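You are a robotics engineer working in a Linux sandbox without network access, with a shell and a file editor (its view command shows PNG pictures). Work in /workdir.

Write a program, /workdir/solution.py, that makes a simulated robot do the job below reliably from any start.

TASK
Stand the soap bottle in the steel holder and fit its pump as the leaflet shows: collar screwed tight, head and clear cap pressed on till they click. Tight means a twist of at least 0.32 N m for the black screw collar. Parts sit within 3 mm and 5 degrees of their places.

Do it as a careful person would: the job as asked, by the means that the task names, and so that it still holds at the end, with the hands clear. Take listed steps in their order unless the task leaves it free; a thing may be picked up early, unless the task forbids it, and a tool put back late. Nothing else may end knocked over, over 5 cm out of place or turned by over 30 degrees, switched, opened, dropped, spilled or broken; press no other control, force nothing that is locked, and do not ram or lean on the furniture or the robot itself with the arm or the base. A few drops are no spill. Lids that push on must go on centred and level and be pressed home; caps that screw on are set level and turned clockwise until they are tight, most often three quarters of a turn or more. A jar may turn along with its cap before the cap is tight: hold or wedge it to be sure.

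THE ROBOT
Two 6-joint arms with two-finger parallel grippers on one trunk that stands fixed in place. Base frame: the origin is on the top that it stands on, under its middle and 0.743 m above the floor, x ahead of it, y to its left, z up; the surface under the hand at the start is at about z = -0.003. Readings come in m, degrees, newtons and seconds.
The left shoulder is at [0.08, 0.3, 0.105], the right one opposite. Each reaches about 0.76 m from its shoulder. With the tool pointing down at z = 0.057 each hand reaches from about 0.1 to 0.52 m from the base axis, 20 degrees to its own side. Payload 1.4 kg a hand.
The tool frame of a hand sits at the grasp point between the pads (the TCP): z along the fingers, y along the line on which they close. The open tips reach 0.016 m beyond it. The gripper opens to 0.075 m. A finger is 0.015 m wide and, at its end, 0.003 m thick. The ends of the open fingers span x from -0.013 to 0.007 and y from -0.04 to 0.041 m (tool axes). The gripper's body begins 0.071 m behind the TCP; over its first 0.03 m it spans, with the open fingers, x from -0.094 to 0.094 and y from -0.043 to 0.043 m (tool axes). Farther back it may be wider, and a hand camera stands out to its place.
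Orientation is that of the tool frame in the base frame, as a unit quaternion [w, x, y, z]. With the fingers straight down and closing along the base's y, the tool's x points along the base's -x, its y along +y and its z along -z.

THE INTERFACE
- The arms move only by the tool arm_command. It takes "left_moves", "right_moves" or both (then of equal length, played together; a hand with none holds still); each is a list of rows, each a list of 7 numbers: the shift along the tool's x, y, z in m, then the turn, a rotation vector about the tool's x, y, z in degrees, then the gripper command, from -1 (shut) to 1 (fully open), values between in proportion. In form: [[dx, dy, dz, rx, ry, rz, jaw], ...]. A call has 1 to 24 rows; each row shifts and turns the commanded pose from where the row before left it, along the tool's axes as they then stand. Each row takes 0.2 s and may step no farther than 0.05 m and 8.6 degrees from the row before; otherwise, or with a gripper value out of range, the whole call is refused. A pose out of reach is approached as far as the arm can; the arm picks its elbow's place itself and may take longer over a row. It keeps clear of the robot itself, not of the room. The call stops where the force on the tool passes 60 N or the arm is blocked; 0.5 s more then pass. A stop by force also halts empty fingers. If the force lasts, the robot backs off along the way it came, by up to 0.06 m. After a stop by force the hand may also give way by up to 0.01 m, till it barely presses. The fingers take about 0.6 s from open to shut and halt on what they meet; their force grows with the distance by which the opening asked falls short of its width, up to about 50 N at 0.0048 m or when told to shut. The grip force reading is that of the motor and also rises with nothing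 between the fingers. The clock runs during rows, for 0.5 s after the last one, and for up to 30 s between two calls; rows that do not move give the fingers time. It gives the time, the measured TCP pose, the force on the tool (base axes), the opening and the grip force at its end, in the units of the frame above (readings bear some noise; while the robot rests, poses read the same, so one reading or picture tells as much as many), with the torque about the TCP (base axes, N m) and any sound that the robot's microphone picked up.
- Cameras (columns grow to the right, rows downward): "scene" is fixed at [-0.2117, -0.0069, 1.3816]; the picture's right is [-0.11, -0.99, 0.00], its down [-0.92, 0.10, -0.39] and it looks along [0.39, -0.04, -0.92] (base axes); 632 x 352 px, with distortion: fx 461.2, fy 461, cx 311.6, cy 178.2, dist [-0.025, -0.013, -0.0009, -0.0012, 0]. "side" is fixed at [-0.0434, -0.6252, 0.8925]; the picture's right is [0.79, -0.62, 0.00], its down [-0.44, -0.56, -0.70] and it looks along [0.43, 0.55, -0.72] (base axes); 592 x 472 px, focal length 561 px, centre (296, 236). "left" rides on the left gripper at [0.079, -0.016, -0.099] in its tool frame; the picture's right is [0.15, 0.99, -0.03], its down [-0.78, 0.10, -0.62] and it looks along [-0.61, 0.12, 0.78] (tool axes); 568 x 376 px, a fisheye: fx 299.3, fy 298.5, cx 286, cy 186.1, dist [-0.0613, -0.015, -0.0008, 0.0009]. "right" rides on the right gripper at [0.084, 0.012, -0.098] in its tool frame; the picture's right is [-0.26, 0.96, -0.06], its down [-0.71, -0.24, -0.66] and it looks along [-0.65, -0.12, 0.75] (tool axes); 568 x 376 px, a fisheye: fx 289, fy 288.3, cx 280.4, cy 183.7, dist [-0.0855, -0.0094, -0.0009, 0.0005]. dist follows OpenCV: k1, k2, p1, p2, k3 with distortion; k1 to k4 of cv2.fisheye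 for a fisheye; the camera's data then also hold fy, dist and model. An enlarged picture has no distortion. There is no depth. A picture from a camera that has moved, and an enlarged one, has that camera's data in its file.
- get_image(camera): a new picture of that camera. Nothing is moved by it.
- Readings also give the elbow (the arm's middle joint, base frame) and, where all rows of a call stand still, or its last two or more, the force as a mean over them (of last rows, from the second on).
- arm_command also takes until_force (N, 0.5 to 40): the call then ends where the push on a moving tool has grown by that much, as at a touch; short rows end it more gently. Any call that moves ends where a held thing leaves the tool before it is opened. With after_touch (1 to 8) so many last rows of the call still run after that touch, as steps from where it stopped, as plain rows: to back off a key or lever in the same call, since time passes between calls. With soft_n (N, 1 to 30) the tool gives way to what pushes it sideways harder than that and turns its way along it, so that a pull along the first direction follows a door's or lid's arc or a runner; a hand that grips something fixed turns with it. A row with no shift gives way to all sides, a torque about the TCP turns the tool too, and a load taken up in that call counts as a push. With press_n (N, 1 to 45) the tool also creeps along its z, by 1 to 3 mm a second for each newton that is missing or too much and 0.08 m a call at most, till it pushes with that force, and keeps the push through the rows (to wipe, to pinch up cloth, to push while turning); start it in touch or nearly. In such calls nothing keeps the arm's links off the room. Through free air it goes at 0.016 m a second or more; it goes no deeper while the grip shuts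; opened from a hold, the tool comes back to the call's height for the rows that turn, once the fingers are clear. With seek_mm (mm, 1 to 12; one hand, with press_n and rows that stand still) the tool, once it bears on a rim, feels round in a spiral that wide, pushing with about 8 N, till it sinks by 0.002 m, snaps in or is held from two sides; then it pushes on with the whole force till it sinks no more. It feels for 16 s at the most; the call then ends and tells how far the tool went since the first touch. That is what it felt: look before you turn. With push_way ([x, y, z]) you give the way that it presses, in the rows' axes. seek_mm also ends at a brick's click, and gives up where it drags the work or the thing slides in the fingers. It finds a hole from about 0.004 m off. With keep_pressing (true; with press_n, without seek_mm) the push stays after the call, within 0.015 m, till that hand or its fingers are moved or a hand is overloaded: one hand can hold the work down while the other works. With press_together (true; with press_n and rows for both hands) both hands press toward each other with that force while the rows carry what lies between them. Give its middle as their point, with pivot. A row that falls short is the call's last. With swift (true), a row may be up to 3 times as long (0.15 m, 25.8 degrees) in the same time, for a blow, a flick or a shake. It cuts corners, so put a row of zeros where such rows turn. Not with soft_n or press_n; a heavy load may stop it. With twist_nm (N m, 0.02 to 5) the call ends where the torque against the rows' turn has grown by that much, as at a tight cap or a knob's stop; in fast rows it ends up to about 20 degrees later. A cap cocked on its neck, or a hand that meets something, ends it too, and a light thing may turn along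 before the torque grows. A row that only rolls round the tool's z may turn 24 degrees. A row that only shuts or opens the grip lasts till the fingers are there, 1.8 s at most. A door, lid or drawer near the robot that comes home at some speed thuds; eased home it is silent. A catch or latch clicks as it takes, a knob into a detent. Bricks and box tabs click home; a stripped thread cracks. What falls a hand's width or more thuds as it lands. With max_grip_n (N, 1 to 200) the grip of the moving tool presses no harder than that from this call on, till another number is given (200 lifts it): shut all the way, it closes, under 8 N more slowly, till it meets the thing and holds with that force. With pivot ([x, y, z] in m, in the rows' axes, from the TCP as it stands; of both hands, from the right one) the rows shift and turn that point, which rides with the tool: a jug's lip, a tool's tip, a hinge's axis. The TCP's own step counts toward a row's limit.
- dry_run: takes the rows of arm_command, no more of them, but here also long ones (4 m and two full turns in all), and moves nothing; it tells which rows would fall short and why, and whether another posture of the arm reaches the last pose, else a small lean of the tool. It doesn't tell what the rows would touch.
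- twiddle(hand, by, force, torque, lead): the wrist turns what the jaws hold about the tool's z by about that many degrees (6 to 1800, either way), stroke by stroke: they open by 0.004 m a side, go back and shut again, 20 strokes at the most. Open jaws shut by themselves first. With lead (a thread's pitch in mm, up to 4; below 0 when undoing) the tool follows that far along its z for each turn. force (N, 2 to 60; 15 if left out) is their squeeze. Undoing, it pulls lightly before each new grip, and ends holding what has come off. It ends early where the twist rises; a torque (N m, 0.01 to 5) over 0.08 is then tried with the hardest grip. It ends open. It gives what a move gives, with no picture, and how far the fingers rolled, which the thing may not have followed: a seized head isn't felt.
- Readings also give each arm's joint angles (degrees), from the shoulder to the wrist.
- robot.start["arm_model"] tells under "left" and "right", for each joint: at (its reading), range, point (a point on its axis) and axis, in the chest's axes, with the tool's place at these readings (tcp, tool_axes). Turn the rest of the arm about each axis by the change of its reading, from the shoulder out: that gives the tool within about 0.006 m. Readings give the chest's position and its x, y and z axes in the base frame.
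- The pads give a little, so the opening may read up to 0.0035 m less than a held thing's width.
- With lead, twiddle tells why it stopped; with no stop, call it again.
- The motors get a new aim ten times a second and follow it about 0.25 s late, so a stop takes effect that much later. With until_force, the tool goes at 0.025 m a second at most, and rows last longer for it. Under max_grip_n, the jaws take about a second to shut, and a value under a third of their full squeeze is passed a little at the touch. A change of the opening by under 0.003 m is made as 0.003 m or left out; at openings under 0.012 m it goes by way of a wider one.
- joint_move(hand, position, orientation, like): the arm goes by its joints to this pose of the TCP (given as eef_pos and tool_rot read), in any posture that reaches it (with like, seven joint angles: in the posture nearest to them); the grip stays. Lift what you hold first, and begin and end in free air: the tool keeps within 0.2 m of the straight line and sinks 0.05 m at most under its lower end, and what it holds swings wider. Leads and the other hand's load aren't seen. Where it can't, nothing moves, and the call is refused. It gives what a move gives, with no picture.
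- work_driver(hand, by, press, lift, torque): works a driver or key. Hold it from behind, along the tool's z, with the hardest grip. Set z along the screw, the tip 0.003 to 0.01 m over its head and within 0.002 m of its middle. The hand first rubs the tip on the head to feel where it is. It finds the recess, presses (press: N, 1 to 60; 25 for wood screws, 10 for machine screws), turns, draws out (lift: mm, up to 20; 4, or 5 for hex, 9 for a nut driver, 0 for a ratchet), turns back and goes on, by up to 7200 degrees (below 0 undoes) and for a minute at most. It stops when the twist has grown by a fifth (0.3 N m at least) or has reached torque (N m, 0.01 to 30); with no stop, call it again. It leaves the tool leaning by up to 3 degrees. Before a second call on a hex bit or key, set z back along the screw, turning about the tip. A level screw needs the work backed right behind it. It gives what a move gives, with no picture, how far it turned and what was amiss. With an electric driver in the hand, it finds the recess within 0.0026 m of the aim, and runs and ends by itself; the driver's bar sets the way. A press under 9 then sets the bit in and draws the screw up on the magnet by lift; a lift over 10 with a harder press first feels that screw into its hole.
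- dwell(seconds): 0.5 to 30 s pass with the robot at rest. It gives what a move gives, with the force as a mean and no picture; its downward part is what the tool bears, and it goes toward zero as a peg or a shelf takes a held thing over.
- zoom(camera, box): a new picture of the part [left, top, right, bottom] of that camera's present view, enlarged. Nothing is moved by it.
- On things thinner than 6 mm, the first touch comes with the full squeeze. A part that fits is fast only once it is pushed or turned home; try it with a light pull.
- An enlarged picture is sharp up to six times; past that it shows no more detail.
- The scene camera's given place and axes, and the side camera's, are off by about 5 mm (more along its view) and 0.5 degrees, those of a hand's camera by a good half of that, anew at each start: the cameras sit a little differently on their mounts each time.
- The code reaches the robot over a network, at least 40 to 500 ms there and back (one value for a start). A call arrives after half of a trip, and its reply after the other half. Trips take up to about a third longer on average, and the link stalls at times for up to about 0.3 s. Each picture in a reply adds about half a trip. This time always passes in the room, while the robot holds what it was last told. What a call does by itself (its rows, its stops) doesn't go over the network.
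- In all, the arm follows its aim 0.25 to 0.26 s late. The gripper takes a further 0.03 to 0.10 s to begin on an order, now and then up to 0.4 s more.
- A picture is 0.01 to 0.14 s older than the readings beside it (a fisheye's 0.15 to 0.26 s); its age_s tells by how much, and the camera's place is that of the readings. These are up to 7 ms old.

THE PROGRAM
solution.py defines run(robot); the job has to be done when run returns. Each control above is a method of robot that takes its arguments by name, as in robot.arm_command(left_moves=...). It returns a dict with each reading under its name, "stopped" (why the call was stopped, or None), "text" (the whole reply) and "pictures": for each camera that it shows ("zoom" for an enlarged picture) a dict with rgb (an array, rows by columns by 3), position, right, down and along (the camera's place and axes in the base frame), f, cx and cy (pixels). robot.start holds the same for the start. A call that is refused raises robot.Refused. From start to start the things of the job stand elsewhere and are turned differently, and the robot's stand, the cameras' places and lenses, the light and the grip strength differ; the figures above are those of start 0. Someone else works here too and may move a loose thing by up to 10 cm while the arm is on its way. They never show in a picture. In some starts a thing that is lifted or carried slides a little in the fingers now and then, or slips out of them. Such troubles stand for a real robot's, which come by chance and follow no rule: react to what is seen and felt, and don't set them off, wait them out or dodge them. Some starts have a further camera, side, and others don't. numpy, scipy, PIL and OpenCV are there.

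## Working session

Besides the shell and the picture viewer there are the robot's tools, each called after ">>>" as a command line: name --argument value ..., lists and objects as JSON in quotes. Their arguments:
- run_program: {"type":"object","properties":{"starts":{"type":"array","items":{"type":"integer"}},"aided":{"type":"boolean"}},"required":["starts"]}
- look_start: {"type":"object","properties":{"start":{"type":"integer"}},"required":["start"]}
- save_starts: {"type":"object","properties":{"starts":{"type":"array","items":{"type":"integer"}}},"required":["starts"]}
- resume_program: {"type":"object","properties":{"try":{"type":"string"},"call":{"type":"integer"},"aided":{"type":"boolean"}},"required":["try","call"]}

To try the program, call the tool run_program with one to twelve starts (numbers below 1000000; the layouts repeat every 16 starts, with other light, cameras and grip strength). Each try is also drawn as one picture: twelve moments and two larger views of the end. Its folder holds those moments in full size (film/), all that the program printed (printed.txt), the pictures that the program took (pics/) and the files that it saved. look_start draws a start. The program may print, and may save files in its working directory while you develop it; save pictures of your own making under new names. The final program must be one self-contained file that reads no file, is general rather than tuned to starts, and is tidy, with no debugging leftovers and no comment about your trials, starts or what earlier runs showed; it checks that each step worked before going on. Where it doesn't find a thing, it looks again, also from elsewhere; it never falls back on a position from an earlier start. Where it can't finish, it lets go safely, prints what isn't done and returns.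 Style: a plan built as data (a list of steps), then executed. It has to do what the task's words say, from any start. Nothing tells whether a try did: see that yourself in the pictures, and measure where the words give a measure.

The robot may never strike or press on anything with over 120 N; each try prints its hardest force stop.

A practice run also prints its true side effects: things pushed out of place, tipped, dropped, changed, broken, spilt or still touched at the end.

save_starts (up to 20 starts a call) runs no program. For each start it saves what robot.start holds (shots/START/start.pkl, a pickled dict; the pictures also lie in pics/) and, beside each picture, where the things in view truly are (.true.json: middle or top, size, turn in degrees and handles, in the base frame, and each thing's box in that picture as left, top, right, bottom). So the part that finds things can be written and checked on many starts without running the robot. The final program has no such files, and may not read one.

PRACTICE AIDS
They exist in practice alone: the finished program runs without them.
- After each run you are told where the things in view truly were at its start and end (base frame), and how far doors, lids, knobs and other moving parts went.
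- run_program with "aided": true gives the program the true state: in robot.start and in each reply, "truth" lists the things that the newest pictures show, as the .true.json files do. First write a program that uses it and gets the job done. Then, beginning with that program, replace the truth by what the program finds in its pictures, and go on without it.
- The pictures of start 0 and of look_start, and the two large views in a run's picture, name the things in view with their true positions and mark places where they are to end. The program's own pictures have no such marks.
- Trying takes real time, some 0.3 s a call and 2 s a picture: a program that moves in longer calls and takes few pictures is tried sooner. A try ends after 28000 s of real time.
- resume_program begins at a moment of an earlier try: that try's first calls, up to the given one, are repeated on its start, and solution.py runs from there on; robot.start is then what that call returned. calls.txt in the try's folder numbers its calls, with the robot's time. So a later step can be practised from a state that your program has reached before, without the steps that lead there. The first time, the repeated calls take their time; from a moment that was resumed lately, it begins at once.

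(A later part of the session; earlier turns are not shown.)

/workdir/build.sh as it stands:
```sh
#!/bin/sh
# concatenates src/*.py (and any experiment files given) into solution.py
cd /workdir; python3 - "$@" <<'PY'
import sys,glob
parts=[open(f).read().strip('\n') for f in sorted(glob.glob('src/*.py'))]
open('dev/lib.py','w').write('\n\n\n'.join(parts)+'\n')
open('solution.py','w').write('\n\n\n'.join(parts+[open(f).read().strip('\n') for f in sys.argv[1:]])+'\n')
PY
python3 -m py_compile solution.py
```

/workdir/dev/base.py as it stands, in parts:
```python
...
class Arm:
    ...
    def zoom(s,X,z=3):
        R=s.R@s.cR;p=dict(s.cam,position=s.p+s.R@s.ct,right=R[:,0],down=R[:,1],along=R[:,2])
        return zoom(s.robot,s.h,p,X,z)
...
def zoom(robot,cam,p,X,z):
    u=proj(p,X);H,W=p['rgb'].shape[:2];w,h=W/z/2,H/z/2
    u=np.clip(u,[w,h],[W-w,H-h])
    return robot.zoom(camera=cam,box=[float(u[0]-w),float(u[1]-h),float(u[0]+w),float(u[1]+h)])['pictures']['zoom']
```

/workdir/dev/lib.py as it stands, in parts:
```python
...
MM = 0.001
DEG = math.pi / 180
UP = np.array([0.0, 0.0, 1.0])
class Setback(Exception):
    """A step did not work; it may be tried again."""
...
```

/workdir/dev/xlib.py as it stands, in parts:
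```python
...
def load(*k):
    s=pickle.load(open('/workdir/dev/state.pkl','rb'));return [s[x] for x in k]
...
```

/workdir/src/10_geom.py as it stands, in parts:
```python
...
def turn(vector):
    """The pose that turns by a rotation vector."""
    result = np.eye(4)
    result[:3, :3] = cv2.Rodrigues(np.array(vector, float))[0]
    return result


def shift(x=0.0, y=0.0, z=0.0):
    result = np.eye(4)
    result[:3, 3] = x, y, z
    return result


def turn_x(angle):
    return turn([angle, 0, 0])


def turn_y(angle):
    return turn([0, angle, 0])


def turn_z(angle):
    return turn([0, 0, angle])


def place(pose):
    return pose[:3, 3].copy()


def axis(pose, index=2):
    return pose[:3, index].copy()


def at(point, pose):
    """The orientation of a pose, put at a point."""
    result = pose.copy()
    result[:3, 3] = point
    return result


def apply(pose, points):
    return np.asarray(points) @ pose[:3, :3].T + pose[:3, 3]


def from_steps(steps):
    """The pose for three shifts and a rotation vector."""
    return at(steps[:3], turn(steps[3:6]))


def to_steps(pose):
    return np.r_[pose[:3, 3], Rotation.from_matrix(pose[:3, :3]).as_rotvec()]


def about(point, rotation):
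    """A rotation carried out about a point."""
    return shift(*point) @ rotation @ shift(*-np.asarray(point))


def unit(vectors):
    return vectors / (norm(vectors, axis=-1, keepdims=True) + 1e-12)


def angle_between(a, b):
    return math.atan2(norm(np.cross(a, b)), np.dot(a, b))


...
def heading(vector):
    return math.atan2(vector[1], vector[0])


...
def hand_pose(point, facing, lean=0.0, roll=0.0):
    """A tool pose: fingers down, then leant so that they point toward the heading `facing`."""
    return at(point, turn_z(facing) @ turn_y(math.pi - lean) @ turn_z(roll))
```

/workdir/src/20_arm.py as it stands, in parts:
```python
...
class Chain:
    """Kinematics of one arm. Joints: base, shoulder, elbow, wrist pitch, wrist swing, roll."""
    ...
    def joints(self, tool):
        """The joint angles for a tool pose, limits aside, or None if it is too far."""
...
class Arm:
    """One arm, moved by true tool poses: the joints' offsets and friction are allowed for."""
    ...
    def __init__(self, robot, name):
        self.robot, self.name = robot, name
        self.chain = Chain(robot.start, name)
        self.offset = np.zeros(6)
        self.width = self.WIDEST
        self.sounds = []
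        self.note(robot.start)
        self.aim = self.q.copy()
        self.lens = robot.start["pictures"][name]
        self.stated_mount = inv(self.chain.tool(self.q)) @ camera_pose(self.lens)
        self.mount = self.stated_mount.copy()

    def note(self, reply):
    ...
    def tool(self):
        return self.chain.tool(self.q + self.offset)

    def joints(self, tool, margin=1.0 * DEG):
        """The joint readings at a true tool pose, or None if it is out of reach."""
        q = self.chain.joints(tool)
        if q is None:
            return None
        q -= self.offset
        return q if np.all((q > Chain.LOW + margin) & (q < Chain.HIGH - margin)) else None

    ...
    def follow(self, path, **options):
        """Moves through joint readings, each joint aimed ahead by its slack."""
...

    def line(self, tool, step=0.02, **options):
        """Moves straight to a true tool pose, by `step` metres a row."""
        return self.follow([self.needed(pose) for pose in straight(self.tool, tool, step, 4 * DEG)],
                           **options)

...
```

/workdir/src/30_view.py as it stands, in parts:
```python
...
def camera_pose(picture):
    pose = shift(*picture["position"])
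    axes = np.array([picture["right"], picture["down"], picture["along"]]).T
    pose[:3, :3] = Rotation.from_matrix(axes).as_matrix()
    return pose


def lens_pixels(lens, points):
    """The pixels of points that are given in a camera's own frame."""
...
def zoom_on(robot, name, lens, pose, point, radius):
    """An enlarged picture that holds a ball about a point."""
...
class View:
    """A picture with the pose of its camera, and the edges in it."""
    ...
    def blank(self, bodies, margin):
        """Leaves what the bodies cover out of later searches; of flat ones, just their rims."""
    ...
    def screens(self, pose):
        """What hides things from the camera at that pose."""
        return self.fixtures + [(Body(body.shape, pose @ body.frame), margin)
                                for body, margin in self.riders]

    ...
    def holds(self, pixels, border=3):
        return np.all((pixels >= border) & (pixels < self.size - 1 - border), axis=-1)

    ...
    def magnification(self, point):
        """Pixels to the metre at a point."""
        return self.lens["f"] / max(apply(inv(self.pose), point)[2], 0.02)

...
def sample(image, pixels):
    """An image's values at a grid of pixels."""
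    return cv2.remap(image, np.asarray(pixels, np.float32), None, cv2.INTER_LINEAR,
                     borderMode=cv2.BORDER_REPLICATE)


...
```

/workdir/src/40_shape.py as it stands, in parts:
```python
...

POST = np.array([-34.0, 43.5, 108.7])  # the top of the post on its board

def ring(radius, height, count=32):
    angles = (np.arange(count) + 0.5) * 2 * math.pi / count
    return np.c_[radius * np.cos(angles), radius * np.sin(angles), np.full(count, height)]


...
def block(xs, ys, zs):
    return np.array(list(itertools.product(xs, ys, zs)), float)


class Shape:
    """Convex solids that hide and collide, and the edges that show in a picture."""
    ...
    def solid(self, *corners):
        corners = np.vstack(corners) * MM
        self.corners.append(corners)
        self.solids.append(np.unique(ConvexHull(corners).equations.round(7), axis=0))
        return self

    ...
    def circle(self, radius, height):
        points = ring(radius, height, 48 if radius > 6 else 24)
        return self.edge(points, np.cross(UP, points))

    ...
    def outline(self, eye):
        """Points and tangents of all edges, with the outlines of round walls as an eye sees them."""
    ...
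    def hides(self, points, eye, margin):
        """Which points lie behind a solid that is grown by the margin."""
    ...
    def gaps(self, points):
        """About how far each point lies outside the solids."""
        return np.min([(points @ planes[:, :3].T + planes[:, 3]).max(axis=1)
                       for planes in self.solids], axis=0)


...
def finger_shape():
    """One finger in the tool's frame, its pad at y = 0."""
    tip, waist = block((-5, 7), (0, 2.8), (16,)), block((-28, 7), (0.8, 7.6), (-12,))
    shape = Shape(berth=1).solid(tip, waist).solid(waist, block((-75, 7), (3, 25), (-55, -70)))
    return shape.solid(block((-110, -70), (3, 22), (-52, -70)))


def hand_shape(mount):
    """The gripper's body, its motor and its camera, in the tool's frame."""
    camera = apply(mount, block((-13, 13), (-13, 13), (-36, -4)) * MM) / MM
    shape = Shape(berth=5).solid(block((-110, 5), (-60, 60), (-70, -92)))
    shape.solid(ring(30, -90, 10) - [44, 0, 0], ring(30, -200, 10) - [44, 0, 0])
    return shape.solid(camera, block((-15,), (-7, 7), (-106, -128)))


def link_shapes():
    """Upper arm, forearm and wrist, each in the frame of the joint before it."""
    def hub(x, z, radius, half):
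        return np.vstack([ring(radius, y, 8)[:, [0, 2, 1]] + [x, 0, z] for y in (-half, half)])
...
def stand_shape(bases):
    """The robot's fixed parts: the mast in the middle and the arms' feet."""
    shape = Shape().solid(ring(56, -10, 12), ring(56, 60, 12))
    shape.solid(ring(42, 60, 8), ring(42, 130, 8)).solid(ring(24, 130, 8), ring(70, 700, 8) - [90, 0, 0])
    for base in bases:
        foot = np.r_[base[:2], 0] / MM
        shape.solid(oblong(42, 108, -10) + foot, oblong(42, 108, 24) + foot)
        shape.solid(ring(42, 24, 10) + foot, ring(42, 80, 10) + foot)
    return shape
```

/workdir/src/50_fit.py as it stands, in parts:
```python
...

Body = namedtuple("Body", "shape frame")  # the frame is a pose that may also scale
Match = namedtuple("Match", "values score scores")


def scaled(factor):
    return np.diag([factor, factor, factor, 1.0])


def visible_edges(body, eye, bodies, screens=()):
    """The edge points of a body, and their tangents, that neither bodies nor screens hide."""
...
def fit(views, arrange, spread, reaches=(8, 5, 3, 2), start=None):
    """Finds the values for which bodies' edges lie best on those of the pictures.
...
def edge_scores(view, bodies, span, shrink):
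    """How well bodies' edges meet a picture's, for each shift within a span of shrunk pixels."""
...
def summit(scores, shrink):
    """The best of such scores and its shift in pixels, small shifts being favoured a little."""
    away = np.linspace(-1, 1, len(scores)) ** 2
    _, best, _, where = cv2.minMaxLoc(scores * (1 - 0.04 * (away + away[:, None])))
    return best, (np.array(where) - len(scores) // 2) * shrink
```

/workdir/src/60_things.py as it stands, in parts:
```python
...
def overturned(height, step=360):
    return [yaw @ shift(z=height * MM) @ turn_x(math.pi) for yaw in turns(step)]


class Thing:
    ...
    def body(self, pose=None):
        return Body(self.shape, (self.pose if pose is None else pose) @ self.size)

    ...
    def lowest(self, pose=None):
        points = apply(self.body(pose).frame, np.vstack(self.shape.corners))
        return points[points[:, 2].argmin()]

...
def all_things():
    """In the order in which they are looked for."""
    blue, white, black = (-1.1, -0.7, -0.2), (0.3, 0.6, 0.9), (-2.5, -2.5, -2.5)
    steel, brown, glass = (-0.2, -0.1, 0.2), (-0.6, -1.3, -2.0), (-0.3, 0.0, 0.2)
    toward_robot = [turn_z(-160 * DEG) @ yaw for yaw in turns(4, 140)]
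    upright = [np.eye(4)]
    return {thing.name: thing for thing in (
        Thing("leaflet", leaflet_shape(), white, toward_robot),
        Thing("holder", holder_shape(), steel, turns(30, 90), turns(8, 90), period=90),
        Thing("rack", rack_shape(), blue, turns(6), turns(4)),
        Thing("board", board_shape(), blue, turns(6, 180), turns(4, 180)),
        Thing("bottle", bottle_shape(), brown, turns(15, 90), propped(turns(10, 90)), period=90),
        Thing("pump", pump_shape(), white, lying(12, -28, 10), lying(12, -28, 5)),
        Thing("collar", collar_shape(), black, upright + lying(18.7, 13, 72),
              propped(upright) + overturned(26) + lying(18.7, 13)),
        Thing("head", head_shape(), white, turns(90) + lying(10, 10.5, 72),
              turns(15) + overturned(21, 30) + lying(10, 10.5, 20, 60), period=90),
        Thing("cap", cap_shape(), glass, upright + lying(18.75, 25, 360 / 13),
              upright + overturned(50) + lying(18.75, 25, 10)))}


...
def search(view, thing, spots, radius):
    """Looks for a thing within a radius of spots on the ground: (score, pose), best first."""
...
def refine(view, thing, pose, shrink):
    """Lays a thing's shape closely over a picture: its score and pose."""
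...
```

```bash
cd /workdir
python3 - <<'E'
s=open('src/10_geom.py').read()
s=s.replace('''def turn_x(angle):
    return turn([angle, 0, 0])


def turn_y(angle):
    return turn([0, angle, 0])


def turn_z(angle):
    return turn([0, 0, angle])
''','''def turn_x(angle):
    return turn([angle, 0, 0])


def turn_y(angle):
    return turn([0, angle, 0])


def turn_z(angle):
    return turn([0, 0, angle])


def scaled(factor):
    return np.diag([factor, factor, factor, 1.0])
''')
open('src/10_geom.py','w').write(s)
s=open('src/50_fit.py').read()
s=s.replace('''def scaled(factor):
    return np.diag([factor, factor, factor, 1.0])


''','').replace('''Body = namedtuple("Body", "shape frame")  # the frame is a pose that may also scale
''','')
open('src/50_fit.py','w').write(s)
s=open('src/40_shape.py').read()
s=s.replace("POST = np","Body = namedtuple(\"Body\", \"shape frame\")  # the frame is a pose that may also scale\nPOST = np",1)
s=s.replace("ring(70, 700, 8) - [90, 0, 0]","ring(24, 600, 8) - [100, 0, 0]")
s=s.replace('''    return shape.solid(block((-110, -70), (3, 22), (-52, -70)))
''','''    return shape.solid(block((-110, -70), (3, 22), (-52, -70)))


def finger_edges(wide_open):
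    """The edges of a finger that its hand's camera sees against the background."""
    shape = Shape().line((7, 3.14, 13), (7, 7.02, -9), 12).line((7, 9.98, -18), (7.1, 23.2, -50), 20)
    if wide_open:
        shape.line((4, 0.1, 15.1), (-3, 0.1, 15.1), 8).line((-6.6, -0.2, 12), (-31.3, 0.9, -15), 20)
    return shape.line((6.1, 0.3, 16), (6.1, 1.9, 16), 4)


def both_fingers(shape, tool, opening):
    return [Body(shape, tool @ np.diag([1, side, 1, 1]) @ shift(y=opening / 2)) for side in (1, -1)]
''')
open('src/40_shape.py','w').write(s)

s=open('src/20_arm.py').read()
s=s.replace('''        self.offset = np.zeros(6)
        self.width = self.WIDEST
        self.sounds = []
''','''        self.offset = np.zeros(6)  # true joint angles less their readings
        self.drift = np.eye(4)  # what the offsets leave over, about the present posture
        self.width = self.WIDEST
        self.load = None  # the thing in the fingers
        self.hold = None  # and its pose in the tool's frame
''').replace('''        self.stated_mount = inv(self.chain.tool(self.q)) @ camera_pose(self.lens)
        self.mount = self.stated_mount.copy()
''','''        self.mount = inv(self.chain.tool(self.q)) @ camera_pose(self.lens)
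        self.links, self.hand, self.finger = link_shapes(), hand_shape(self.mount), finger_shape()
''').replace('''        return self.chain.tool(self.q + self.offset)
''','''        return self.tool_at(self.q)

    def tool_at(self, q):
        return self.drift @ self.chain.tool(q + self.offset)

    def bodies(self, q, opening):
        """Upper arm, forearm, wrist, hand and the two fingers."""
        frames = [self.drift @ frame for frame in self.chain.frames(q + self.offset)]
        return [*map(Body, self.links, frames), Body(self.hand, frames[-1]),
                *both_fingers(self.finger, frames[-1], opening)]

    def bearing(self, point):
        return heading(point - self.chain.base)
''').replace("q = self.chain.joints(tool)\n","q = self.chain.joints(inv(self.drift) @ tool)\n")
s=s.replace('''    def line(self, tool''','''    def spaced(self, start, end, pace=1.0):
        """Joint readings from start (left out) to end, a row apart at the given share of full pace."""
        poses = [self.chain.tool(q) for q in np.linspace(start, end, 7)]
        steps = np.array([to_steps(inv(a) @ b) for a, b in zip(poses, poses[1:])])
        rows = max(norm(steps[:, :3], axis=1).max() / 0.034, norm(steps[:, 3:], axis=1).max() / 0.1)
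        return np.linspace(start, end, int(6 * rows / pace) + 2)[1:]

    def line(self, tool''')
s+='''
    def view(self, point, radius):
        """An enlarged picture of a ball about a point."""
        camera = self.tool @ self.mount
        fingers = both_fingers(self.finger, inv(self.mount), self.opening)
        return View(zoom_on(self.robot, self.name, self.lens, camera, point, radius), camera,
                    [(finger, 0.8 * MM) for finger in fingers])
'''
open('src/55_arm.py','w').write(s)
import os; os.remove('src/20_arm.py')
E
cat > src/70_bench.py <<'E'
# ---------------------------------------------------------------- the table and ways across it

PARK = np.array([0, -25, -15, 70, 0, 0]) * DEG
ROOMY = 0.03  # more room than this is as good as any


def least_gap(bodies, obstacles, floor=-np.inf):
    """The least room that bodies have beyond their berths."""
    points = np.vstack([apply(body.frame, body.shape.skin) for body in bodies])
    berths = np.concatenate([np.full(len(body.shape.skin), body.shape.berth) for body in bodies])
    least = min(ROOMY, np.min(points[:, 2] - floor - berths))
    for shape, frame in obstacles:
        local = apply(inv(frame), points)
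        near = norm(local - shape.middle, axis=1) < shape.radius + least + berths
        if near.any():
            least = min(least, np.min(shape.gaps(local[near]) - berths[near]))
    return least


class Bench:
    """The robot and all that is known about the table before it."""

    def __init__(self, robot):
        self.robot = robot
        self.arms = [Arm(robot, name) for name in ("left", "right")]
        self.cameras = {name: camera_pose(picture) for name, picture in robot.start["pictures"].items()
                        if name in ("scene", "side")}
        self.stand = Body(stand_shape([arm.chain.base for arm in self.arms]), np.eye(4))
        self.things = all_things()
        self.stack = [self.things["holder"]]  # what is put together so far, from the bottom up
        self.table, self.scale = 0.0, 1.0

    def other(self, arm):
        return self.arms[arm is self.arms[0]]

    def nearest_first(self, point):
        return sorted(self.arms, key=lambda arm: norm(arm.chain.base - point))

    def resting(self, but=()):
        """The things whose places are known and that no hand holds."""
        left_out = [*but, *(arm.load for arm in self.arms)]
        return [thing for thing in self.things.values()
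                if thing.pose is not None and thing not in left_out]

    def ground(self, point):
        """The point of the table or of a board that lies under a point."""
        boards = [thing for thing in self.resting() if thing.name in ("rack", "board")]
        low = np.array([*point[:2], self.table + 2 * MM])
        raised = any(board.shape.gaps(apply(inv(board.body().frame), [low]))[0] < 0 for board in boards)
        return np.array([*point[:2], self.table + raised * 7.6 * MM * self.scale])

    def obstacles(self, arm, but=()):
        other = self.other(arm)
        held = [other.load.body(other.tool @ other.hold)] if other.load else []
        return [*(thing.body() for thing in self.resting(but)), self.stand,
                *other.bodies(other.q, other.opening), *held]

    def room(self, arm, q, obstacles, opening=None, laden=False):
        """The least room that an arm has in a posture, with its load if laden."""
        upper, *bodies = arm.bodies(q, arm.opening if opening is None else opening)
        tool = bodies[2].frame
        if laden and arm.load:
            bodies.append(arm.load.body(tool @ arm.hold))
        camera = apply(tool @ arm.mount, [[0, 0, -0.02]])
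        own = min(link.shape.gaps(apply(inv(link.frame), camera))[0] for link in (upper, bodies[0]))
        return min(least_gap(bodies, obstacles, self.table), least_gap(bodies[2:], [upper]), own - 0.03)

    def route(self, arm, goal):
        """Postures to pass on the way to a goal: the lowest way that keeps clear."""
        obstacles = self.obstacles(arm)
        ends = [(q, self.room(arm, q, obstacles, laden=True)) for q in (arm.q, goal)]

        def passable(q, wanted):
            if arm.load is self.things["bottle"] and axis(arm.tool_at(q) @ arm.hold)[2] < 0.94:
                return False
            wanted = min(wanted, *(room - 2 * MM + 0.04 * norm(q - end) for end, room in ends))
            return self.room(arm, q, obstacles, laden=True) > wanted
        lifts = [(0, 0), (6, 0), (12, 0), (20, 0), (8, 12), (30, 0), (15, 20), (25, 30), (45, 15)]
        for wanted, (up, back) in itertools.product((0.02, 0.006), lifts):
            lift = np.array([0, -back, -up, up + back, 0, 0]) * DEG
            raised = [np.clip(q + lift, Chain.LOW + DEG, Chain.HIGH - DEG) for q, _ in ends]
            stops = [*raised, goal] if up else [goal]
            if all(passable(q, wanted) for start, end in zip([arm.q, *stops], stops)
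                   for q in arm.spaced(start, end, 0.5)):
                return stops
        return None

    def travel(self, arm, goal):
        """Takes an arm to a posture through free air."""
        stops = self.route(arm, goal)
        if stops is None:
            raise Setback(f"there is no clear way for the {self.name_of(arm)}")
        for stop in stops:
            if not arm.follow(arm.spaced(arm.q, stop, 0.5 if arm.load else 1.0)):
                raise Setback(f"the {arm.name} arm was stopped: {arm.reply['stopped'] or 'out of reach'}")

    def name_of(self, arm):
        return f"{arm.name} arm"

    def park(self, arm, outward=45):
        """Raises an arm and turns it to its own side."""
        goal = PARK + [math.copysign(1, arm.chain.base[1]) * outward * DEG, 0, 0, 0, 0, 0]
        if np.abs(goal - arm.q).max() > 2 * DEG:
            self.travel(arm, goal)
        arm.drift = np.eye(4)

    def look_from(self, arm, point, distance, cost, avoid=()):
        """Aims a hand's camera at a point, along the free line of sight whose cost is least."""
        lens, options = place(arm.mount), []
        sight = unit([0.02, 0, 0.016] - lens)
        for swing, lean, roll in itertools.product(range(-90, 91, 15), range(0, 76, 15), range(-90, 91, 45)):
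            tool = hand_pose((0, 0, 0), arm.bearing(point) + swing * DEG, lean * DEG, roll * DEG)
            q = arm.joints(at(point - apply(tool, lens + distance * sight), tool), 3 * DEG)
            if q is not None:
                options.append((cost(apply(tool, sight)) + 0.15 * norm(q[4:]), q))
        obstacles = self.obstacles(arm) + list(avoid)
        for _, q in sorted(options, key=lambda option: option[0]):
            eye = place(arm.tool_at(q) @ arm.mount)
            near = point + 0.045 * unit(eye - point)
            if (self.room(arm, q, obstacles) > 0.018
                    and not any(shape.hides(apply(inv(frame), [near]), apply(inv(frame), eye), 6 * MM)[0]
                                for shape, frame in obstacles) and self.route(arm, q)):
                self.travel(arm, q)
                return True
        return False

    def view(self, arm, point, radius, subjects):
        """A hand's view of some things; all else that is known may hide them."""
        view = arm.view(point, radius)
        other = self.other(arm)
        view.fixtures = [(thing.body(), 1.5 * MM) for thing in self.resting(subjects)
                         if thing.name not in ("board", "leaflet")]
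        view.fixtures += [(body, 1.5 * MM) for body in other.bodies(other.q, other.opening)[3:]]
        if arm.load and arm.load not in subjects:
            view.riders.append((arm.load.body(inv(arm.mount) @ arm.hold), 2 * MM))
        return view


def slanted(facing, descent):
    """A cost for lines of sight: how far they are off the one with that heading and descent."""
    return functools.partial(angle_between, axis(turn_z(facing) @ turn_y(descent), 0))
E
cat > src/75_survey.py <<'E'
# ---------------------------------------------------------------- finding the things

FIELD = np.array([[-0.05, -0.56], [0.70, 0.48]])  # the corners of the part of the table that is searched


def plan_view(robot, name, camera, scale=1500):
    """The table as a fixed camera sees it, pieced together and redrawn as a plan."""
    whole = robot.get_image(camera=name)["pictures"][name]
    xs, ys = (np.arange(far, near, -1 / scale) for near, far in FIELD.T)
    points = apply(inv(camera), np.dstack([*np.meshgrid(xs, ys, indexing="ij"), np.outer(xs, 0 * ys)]))
    pixels = lens_pixels(whole, points)
    rough = sample(whole["rgb"], pixels).astype(np.float32)
    size = np.array(whole["rgb"].shape[1::-1])
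    tile = size * whole["f"] / (scale * norm(place(camera) - [*FIELD.mean(axis=0), 0]))
    low, high = (np.clip(bound(pixels, axis=(0, 1)), 0, size) for bound in (np.min, np.max))
    counts = np.ceil((high - low) / tile / 0.97).astype(int)
    plan = rough.copy()
    for corner in itertools.product(*map(np.linspace, low, np.maximum(high - tile, low), counts)):
        box = np.r_[corner, np.minimum(corner + tile, size)]
        if np.all((pixels[::8, ::8] > box[:2]) & (pixels[::8, ::8] < box[2:]), axis=2).sum() > 30:
            part = robot.zoom(camera=name, box=box.tolist())["pictures"]["zoom"]
            within = lens_pixels(part, points)
            inside = np.all((within > 0) & (within < np.array(part["rgb"].shape[1::-1]) - 1), axis=2)
            values = sample(part["rgb"], within)[inside]
            plan[inside] = values * np.median(rough[inside] / (values + 0.5), axis=0)
    eye = place(camera)
    cy, cx = (FIELD[1] - eye[:2]) * scale
    return View({"rgb": np.uint8(np.minimum(plan, 255)), "f": scale * eye[2], "cx": cx, "cy": cy},
                at(eye, turn_z(-90 * DEG) @ turn_x(math.pi)))


def outlooks(bench):
    """Views of the table, one after the other, for as long as more are wanted."""
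    for arm in bench.arms:
        bench.park(arm)
    yield plan_view(bench.robot, "scene", bench.cameras["scene"])


def find(bench, view, thing):
    """Where a view shows a thing best: its score and pose."""
    rack = bench.things["rack"]
    if thing.name == "pump" and rack.pose is not None:
        score, pose = refine(view, thing, shift(*apply(rack.body().frame, POST * MM)), 3)
        if score > 0.42:
            return 1.0, pose
    step = 0.12 * view.pose[2, 3]
    spots = block(*(np.arange(near + step / 2, far, step) for near, far in FIELD.T), [bench.table])
    for score, pose, *_ in search(view, thing, spots[view.holds(view.pixels(spots))], 0.55 * step):
        middle = thing.middle(pose)
        if not any(other.shape.gaps(apply(inv(other.body().frame), [middle]))[0] < 0 for other in bench.resting([thing])):
            return score, pose
    return 0.0, None


def survey(bench):
    for view in outlooks(bench):
        bench.last = view
        view.blank([bench.stand, *(body for arm in bench.arms for body in arm.bodies(arm.q, arm.opening))], 5)
        for thing in bench.things.values():
            if thing.pose is None:
                thing.score, thing.pose = find(bench, view, thing)
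            if thing.pose is not None:
                view.blank([thing.body()], 2)
                view.fixtures.append((thing.body(), -0.5 * MM))
E
cat > src/80_calib.py <<'E'
# ---------------------------------------------------------------- measuring the arms by their cameras

LANDMARKS = ("holder", "rack", "board")


def doubts(distance, angle):
    """Spreads for the six steps of a pose, from mm and degrees."""
    return [distance * MM] * 3 + [angle * DEG] * 3


def resect(view, bodies, point, distance, angle):
    """Corrects a view's camera, about a point, till it sees bodies where they are: a Match."""
    scale = view.magnification(point)
    shrink = max(2, round(distance * MM * scale / 10))
    _, moved = summit(edge_scores(view, bodies, int(3 * distance * MM * scale / shrink) + 1, shrink), shrink)
    start = np.r_[view.pose[:3, :2] @ -moved / scale, 0, 0, 0]
    reaches = [4 + 5 * angle] * 3 + [4 + 2 * angle] * 2 + [5, 4, 3, 2]
    return fit([view], lambda values: ([about(point, from_steps(values)) @ view.pose], bodies),
               doubts(distance, angle), reaches, start)


def find_mount(arm, views):
    """Finds where a hand's camera sits, from (view, opening) pairs that show its fingers."""
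    found = []
    for view, opening in views:
        view.pose, view.riders = arm.mount, []
        match = resect(view, both_fingers(finger_edges(opening > 0.05), np.eye(4), opening), np.zeros(3), 3.5, 0.3)
        found.append(match)
    arm.found = found
    arm.mount = from_steps(np.median([match.values for match in found], axis=0)) @ arm.mount


def calibrate(bench):
    """Looks at holder and boards from several sides and works out the joints' offsets, the
    table's height and the parts' size."""
    marks = [bench.things[name] for name in LANDMARKS]
    shots = []
    for arm in bench.arms:
        board = min(marks[1:], key=lambda mark: norm(place(mark.pose) - arm.chain.base))
        fingers = []
        for mark, swing, descent in ((board, -50, 50), (board, 50, 50), (marks[0], 60, 45),
                                     (marks[0], 0, 20), (marks[0], -60, 45)):
            point = apply(mark.pose, [0, 0, 0.03])
            sight = slanted(arm.bearing(point) + swing * DEG, descent * DEG)
            if bench.look_from(arm, point, 0.27, sight):
                shots.append((arm, arm.q, bench.view(arm, point, 0.13, marks), point))
                fingers.append((arm.view(apply(arm.tool, [0, 0, -0.015]), 0.065), arm.opening))
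        find_mount(arm, fingers)
        bench.park(arm)
    bench.shots = shots
    adjust(bench, marks, shots)


def adjust(bench, marks, shots):
    """Fits joint offsets, table height, size and landmarks to all shots at once."""
    flat = [at([*place(mark.pose)[:2], 0], turn_z(heading(axis(mark.pose, 0)))) for mark in marks]
    spreads = [[1.5 * DEG] * 12, [0.01, 0.025, 0.025, 0.025], [0.012, 0.012, 2 * DEG] * len(marks),
               doubts(8, 0.5), doubts(1.2, 0.25) * len(shots)]
    cuts = np.cumsum([len(spread) for spread in spreads])[:-1]

    def arrange(values):
        offsets, (table, grown, *sides), moves, scene, errors = np.split(values, cuts)
        bench.table, bench.scale = table, 1 + grown
        for arm, offset in zip(bench.arms, offsets.reshape(2, 6)):
            arm.offset = offset
        for mark, pose, (x, y, yaw) in zip(marks, flat, moves.reshape(-1, 3)):
            mark.pose = shift(x, y, table) @ pose @ turn_z(yaw)
            mark.size = np.diag([*np.add(sides, 1), 1, 1]) if mark.name == "board" else scaled(1 + grown)
        cameras = [about(point, from_steps(error)) @ arm.tool_at(q) @ arm.mount
                   for (arm, q, _, point), error in zip(shots, errors.reshape(-1, 6))]
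        return [*cameras, bench.last.pose @ from_steps(scene)], [mark.body() for mark in marks]
    start = [np.zeros(cuts[-1])]
    bodies = [mark.body(pose) for mark, pose in zip(marks, flat)]
    bench.first = []
    for arm, q, view, point in shots:
        view.pose = arm.tool_at(q) @ arm.mount
        bench.first.append(resect(view, bodies, point, 15, 3))
        start.append(bench.first[-1].values)
    bench.last.fixtures = [(thing.body(), 1.5 * MM) for thing in bench.resting(marks)]
    match = fit([view for _, _, view, _ in shots] + [bench.last], arrange, np.concatenate(spreads),
                (12, 8, 6, 4, 3, 2), np.concatenate(start))
    cameras, _ = arrange(match.values)
    bench.match, bench.cams = match, cameras
    correction = cameras[-1] @ inv(bench.last.pose)
    bench.cameras["scene"] = correction @ bench.cameras["scene"]
    for thing in bench.resting(marks):
        pose = correction @ thing.pose
        ray = thing.middle(pose) - place(cameras[-1])
        if thing.name == "pump":
            sink = thing.pose[2, 3] * 0 + pose[2, 3] - bench.table - POST[2] * MM * bench.scale
        else:
            sink = thing.lowest(pose)[2] - bench.ground(thing.middle(pose))[2]
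        thing.pose = shift(*-ray * sink / ray[2]) @ pose
        thing.size = scaled(bench.scale if thing.name != "leaflet" else 1)
E
cat > dev/dbg.py <<'E'
import pickle,time,traceback
np.set_printoptions(precision=2,suppress=True,linewidth=190)
LOG=open('log.txt','w')
def log(*a): print(*a,file=LOG,flush=True)
NM={'bottle board':'rack','cap board':'board'}
TRUTH={}
def take(r):
    for t in r.get('truth') or []: TRUTH[NM.get(t['name'],t['name'].split()[-1])]=t
def truth(robot):
    for c in ('side','scene'):
        if c in robot.start['pictures']: take(robot.get_image(camera=c))
def err(t,pose=None):
    if t.name not in TRUTH or (t.pose is None and pose is None): return '?'
    pose=t.pose if pose is None else pose;tr=TRUTH[t.name]
    m=apply(t.body(pose).frame,t.shape.middle);c=np.array(tr['centre'])
    if t.name=='leaflet': c=apply(at(c,turn_z(tr['yaw']*DEG)),-np.array(tr['size'])/2);m=place(pose)
    return '%s%s t%d/%d'%(t.name,((m-c)*1000).round(0).astype(int),angle_between(axis(pose),UP)/DEG,tr['tilt'])
def draw(view,bodies,cam=None):
    cam=view.pose if cam is None else cam
    im=(255*np.clip(view.rgb/np.percentile(view.rgb,99.7),0,1)**0.8).astype(np.uint8)
    for b in bodies:
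        P,D=visible_edges(b,place(cam),bodies,view.screens(cam))
        for u in lens_pixels(view.lens,apply(inv(cam)@b.frame,P)):
            if np.abs(u).max()<3000: cv2.circle(im,tuple(np.round(u*8).astype(int)),9,(255,0,0),-1,cv2.LINE_AA,3)
    return im
def keep(name,im): cv2.imwrite(name+'.jpg',im[...,::-1])
def plain(v): return dict(pic=v.lens,T=v.pose)
E
cat > dev/x14.py <<'E'
def run(robot):
    b=Bench(robot);take(robot.start);t0=time.process_time();D=dict(shots=[])
    try:
        for a in b.arms:
            a.line(shift(0,0,0.015)@a.tool); a.line(hand_pose(place(a.tool)+[0,0,.08],0,20*DEG))
        survey(b);truth(robot);D.update(plan=plain(b.last),q=[a.q for a in b.arms],truth0=dict(TRUTH),start=robot.start)
        log('survey',*['%s %.2f|'%(err(t),t.score) for t in b.things.values()],time.process_time()-t0)
        calibrate(b)
        log('first',np.array([m.score for m in b.first]),'bundle %.2f'%b.match.score,b.match.scores.max(1),'table %.1f/%.0f scale %.3f/%.3f'%(b.table*1000,TRUTH['holder']['foot_top_z'][0]*1000,b.scale,TRUTH['rack']['size'][1]/.1735),time.process_time()-t0)
        for a in b.arms: log(a.name,a.offset/DEG,'mount',np.array([m.score for m in a.found]),np.std([m.values[:3]*1000 for m in a.found],axis=0))
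        e=b.match.values[31:].reshape(-1,6);log('resid',norm(e[:,:3],axis=1)*1000,norm(e[:,3:],axis=1)/DEG)
        log('calib',*[err(t)+'|' for t in b.things.values()])
        for i,((a,q,v,p),c) in enumerate(zip(b.shots,b.cams)): keep('cal%d'%i,draw(v,[b.things[n].body() for n in LANDMARKS],c))
        marks=[b.things[n] for n in LANDMARKS]
        for n in ('bottle','collar','head','cap'):
            t=b.things[n]
            for sw in ((-45,45) if n in('cap','head') else (0,)):
                X=np.array(TRUTH[n]['centre']);a=b.nearest_first(X)[0];b.park(b.other(a))
                if not b.look_from(a,X,.25 if n=='bottle' else .2,slanted(a.bearing(X)+sw*DEG,45*DEG)): log('no view',n);continue
                v=b.view(a,X,.12,marks);m=resect(v,[k.body() for k in marks],X,3,.4);a.drift=about(X,from_steps(m.values))@a.drift
                take(robot.get_image(camera=a.name));X=np.array(TRUTH[n]['centre'])
                v=b.view(a,X,t.shape.radius+.015,[t]);D['shots'].append(dict(plain(v),name=n,truth=TRUTH[n],opening=a.opening,mount=a.mount))
                log(n,sw,'drift %.2f'%m.score,m.values[:3]*1000,m.values[3:]/DEG,'q',(a.q/DEG).round(0));a.drift=np.eye(4)
    except Exception: log(traceback.format_exc(),b.arms[0].reply['text'][-300:],b.arms[1].reply['text'][-300:])
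    D.update(poses={n:(t.pose,t.size) for n,t in b.things.items()},table=b.table,scale=b.scale);pickle.dump(D,open('data.pkl','wb'))
E
python3 - <<'E'
s=open('/workdir/src/60_things.py').read()
s=s.replace(" + overturned(26)","").replace(" + overturned(21, 30)","").replace(" + overturned(50)","")
open('/workdir/src/60_things.py','w').write(s)
E
./build.sh dev/dbg.py dev/x14.py
```

```text
(no output)
```

>>> run_program --starts '[16,30]' --aided true

```text
start 16: the program ran to its end; ended at 120 s after 81 calls; force stops 0; side effects: none; picture: runs/027_start16/film.png
truly, at the start (base frame, m): steel holder middle [0.275, -0.044, 0.013], turned 173.0 degrees; hand soap bottle middle [0.352, 0.167, 0.059], turned 123.0 degrees; foaming pump middle [0.367, 0.249, 0.079], turned -65.0 degrees; black screw collar middle [0.41, -0.272, 0.018], turned 59.0 degrees; white pump head middle [0.319, -0.281, 0.016], turned -8.0 degrees; clear cap middle [0.457, -0.185, 0.016], turned 21.0 degrees; bottle board middle [0.326, 0.211, 0.053], turned -85.0 degrees; cap board middle [0.349, -0.264, 0.001], turned -57.0 degrees; pump leaflet middle [0.588, -0.317, 0.132], turned -84.0 degrees
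truly, at the end (base frame, m): steel holder middle [0.275, -0.044, 0.013], turned 173.0 degrees; hand soap bottle middle [0.352, 0.167, 0.059], turned 123.0 degrees; foaming pump middle [0.367, 0.249, 0.079], turned -65.0 degrees; black screw collar middle [0.41, -0.272, 0.018], turned 59.0 degrees; white pump head middle [0.319, -0.281, 0.016], turned -8.0 degrees; clear cap middle [0.457, -0.185, 0.016], turned 21.0 degrees; cap board middle [0.349, -0.264, 0.001], turned -57.0 degrees; pump leaflet middle [0.588, -0.317, 0.132], turned -84.0 degrees

start 30: the program ran to its end; ended at 117 s after 87 calls; force stops 0; side effects: none; picture: runs/027_start30/film.png
truly, at the start (base frame, m): steel holder middle [0.346, -0.034, 0.015], turned 23.0 degrees; hand soap bottle middle [0.022, 0.115, 0.054], turned 11.0 degrees; foaming pump middle [0.16, 0.192, 0.077], turned -112.0 degrees; black screw collar middle [0.404, -0.162, 0.02], turned -104.0 degrees; white pump head middle [0.432, -0.218, 0.018], turned 2.0 degrees; clear cap middle [0.447, -0.132, 0.026], turned 133.0 degrees; cap board middle [0.405, -0.202, 0.003], turned -47.0 degrees; bottle board middle [0.148, 0.14, 0.052], turned -51.0 degrees; pump leaflet middle [0.687, -0.121, 0.138], turned -52.0 degrees
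truly, at the end (base frame, m): steel holder middle [0.346, -0.034, 0.015], turned 23.0 degrees; hand soap bottle middle [0.022, 0.115, 0.054], turned 11.0 degrees; foaming pump middle [0.16, 0.192, 0.077], turned -112.0 degrees; black screw collar middle [0.404, -0.162, 0.02], turned -104.0 degrees; white pump head middle [0.432, -0.218, 0.018], turned 2.0 degrees; clear cap middle [0.447, -0.132, 0.026], turned 133.0 degrees; cap board middle [0.405, -0.202, 0.003], turned -47.0 degrees; pump leaflet middle [0.687, -0.121, 0.138], turned -52.0 degrees; bottle board middle [0.148, 0.14, 0.052], turned -51.0 degrees
```

```bash
cd /workdir; cat runs/027*/log.txt
```

```text
survey leaflet[-11   0   3] t0/0 0.71| holder[-13   0   3] t0/0 0.80| rack[-14  -3   2] t0/0 0.78| board[-16   1   3] t0/0 0.95| bottle[-11  -1  -5] t0/0 0.66| pump[-13  -2   4] t0/0 1.00| collar[-13   0  -5] t0/0 0.73| head[-12   0  -5] t1/0 0.60| cap[-16   0   3] t90/90 0.42| 15.618753764000001
first [0.41 0.69 0.75 0.75 0.75 0.62 0.61 0.76 0.66 0.71] bundle 0.75 [0.73 0.68 0.78 0.75 0.76 0.75 0.77 0.77 0.75 0.76 0.79] table -1.9/-3 scale 1.023/1.026 18.677148451999997
left [-0.79  0.33 -0.45 -0.83 -0.33  4.53] mount [0.87 0.87 0.86 0.85 0.86] [0.01 0.01 0.03]
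right [-0.85 -0.54  0.   -0.48  2.37  0.04] mount [0.89 0.89 0.88 0.89 0.88] [0.02 0.01 0.03]
resid [1.62 1.07 0.94 1.1  0.69 1.58 2.19 0.62 0.6  1.06] [0.31 0.16 0.14 0.28 0.15 0.06 0.16 0.28 0.22 0.22]
calib leaflet[6 0 1] t0/0| holder[2 1 1] t0/0| rack[2 0 1] t0/0| board[0 0 1] t0/0| bottle[2 0 1] t0/0| pump[3 0 2] t0/0| collar[0 1 1] t1/0| head[1 1 0] t1/0| cap[0 1 1] t91/90|
bottle 0 drift 0.70 [2.28 1.26 2.2 ] [-0.16 -0.19 -0.25] q [ -7. -20.  25.  64. -21.  -8.]
collar 0 drift 0.77 [ 0.05 -0.13  0.27] [-0.01 -0.03  0.02] q [ 6.  7. 15. 53. -3.  0.]
head -45 drift 0.67 [-0.21  0.17  0.23] [ 0.23 -0.04 -0.08] q [ 29.  16.  13.  75. -30.  27.]
head 45 drift 0.70 [ 1.46 -1.29 -1.98] [ 0.13 -0.78 -0.31] q [-25.  25.  10.  82.  35. -39.]
cap -45 drift 0.67 [-3.14 -3.41 -1.39] [ 0.09  0.03 -0.03] q [ 24.  36. -23.  77. -17.  37.]
cap 45 drift 0.77 [-2.15  0.55 -1.18] [-0.08  0.01 -0.25] q [ 14.  24.  -5.  63.   9. -47.]
survey leaflet[-4 -6  1] t0/0 0.73| holder[ 4 -1  0] t0/0 0.36| rack[-6 -8  2] t0/0 0.69| board[-6 -6  1] t0/0 0.88| bottle[-5 -6  2] t11/12 0.62| pump[-5 -7  3] t0/0 1.00| collar[-3 -4 -7] t0/0 0.76| head[-1 -5 -7] t0/0 0.70| cap[ 1 -2 -7] t89/90 0.35| 21.527175685
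first [0.46 0.45 0.74 0.64 0.62 0.71 0.38 0.48 0.57 0.65] bundle 0.76 [0.7  0.77 0.8  0.81 0.8  0.6  0.79 0.76 0.83 0.81 0.71] table -4.0/0 scale 0.967/0.968 24.495736138999998
left [-2.72 -0.03  0.61 -1.36  2.15 -0.5 ] mount [0.88 0.87 0.88 0.88 0.88] [0.03 0.02 0.07]
right [-1.6   0.01  1.68  2.54 -1.24  1.07] mount [0.88 0.88 0.88 0.89 0.85] [0.01 0.01 0.04]
resid [0.47 0.73 1.18 0.44 0.62 2.16 2.79 0.79 1.48 0.8 ] [0.38 0.2  0.11 0.27 0.13 0.13 0.07 0.22 0.12 0.32]
calib leaflet[ -7 -12   0] t0/0| holder[-9 -8 -4] t0/0| rack[-4 -3 -3] t0/0| board[-14 -11  -3] t0/0| bottle[-6  1 -4] t11/12| pump[-2 -2 -3] t0/0| collar[-12 -10  -4] t0/0| head[-12 -11  -5] t0/0| cap[-8 -9 -4] t89/90|
bottle 0 drift 0.78 [ 0.55 -1.78  0.45] [-0.17 -0.28  0.32] q [-107.  -35.   28.   82.   -0.   -8.]
collar 0 drift 0.80 [ 1.91 -0.27  0.96] [ 0.05 -0.09 -0.15] q [ 24.  10.   9.  53.   5. -15.]
head -45 drift 0.69 [1.71 1.25 0.16] [ 0.17 -0.14 -0.21] q [ 32.  40. -28.  82. -27.  19.]
head 45 drift 0.64 [-0.4   1.89  1.01] [ 0.04 -0.15 -0.4 ] q [ 10.  17.  -1.  63.  15. -65.]
cap -45 drift 0.74 [ 1.24 -0.35  0.57] [ 0.1   0.06 -0.22] q [ 29.  24. -11.  61.  -7.  32.]
cap 45 drift 0.85 [-0.44  2.07  0.22] [-0.03 -0.06 -0.17] q [ 22.  26. -15.  68.  14. -64.]
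```

```bash
cd /workdir && python3 - <<'E'
s=open('src/80_calib.py').read()
s=s.replace('''        board = min(marks[1:], key=lambda mark: norm(place(mark.pose) - arm.chain.base))
''','''        near, far = sorted(marks[1:], key=lambda mark: norm(place(mark.pose) - arm.chain.base))
''').replace('''        for mark, swing, descent in ((board, -50, 50), (board, 50, 50), (marks[0], 60, 45),
                                     (marks[0], 0, 20), (marks[0], -60, 45)):''','''        for mark, swing, descent, distance in (
                (near, -50, 50, 0.25), (near, 50, 50, 0.3), (marks[0], 60, 45, 0.24), (far, 0, 30, 0.34),
                (marks[0], 0, 25, 0.36), (marks[0], 0, 50, 0.22), (marks[0], -60, 45, 0.27)):''').replace("bench.look_from(arm, point, 0.27, sight)","bench.look_from(arm, point, distance, sight)")
s=s.replace('''                fingers.append((arm.view(apply(arm.tool, [0, 0, -0.015]), 0.065), arm.opening))
''','''                if len(fingers) < 3:
                    fingers.append((arm.view(apply(arm.tool, [0, 0, -0.015]), 0.065), arm.opening))
''')
open('src/80_calib.py','w').write(s)
E
./build.sh dev/dbg.py dev/x14.py
```

```text
(no output)
```

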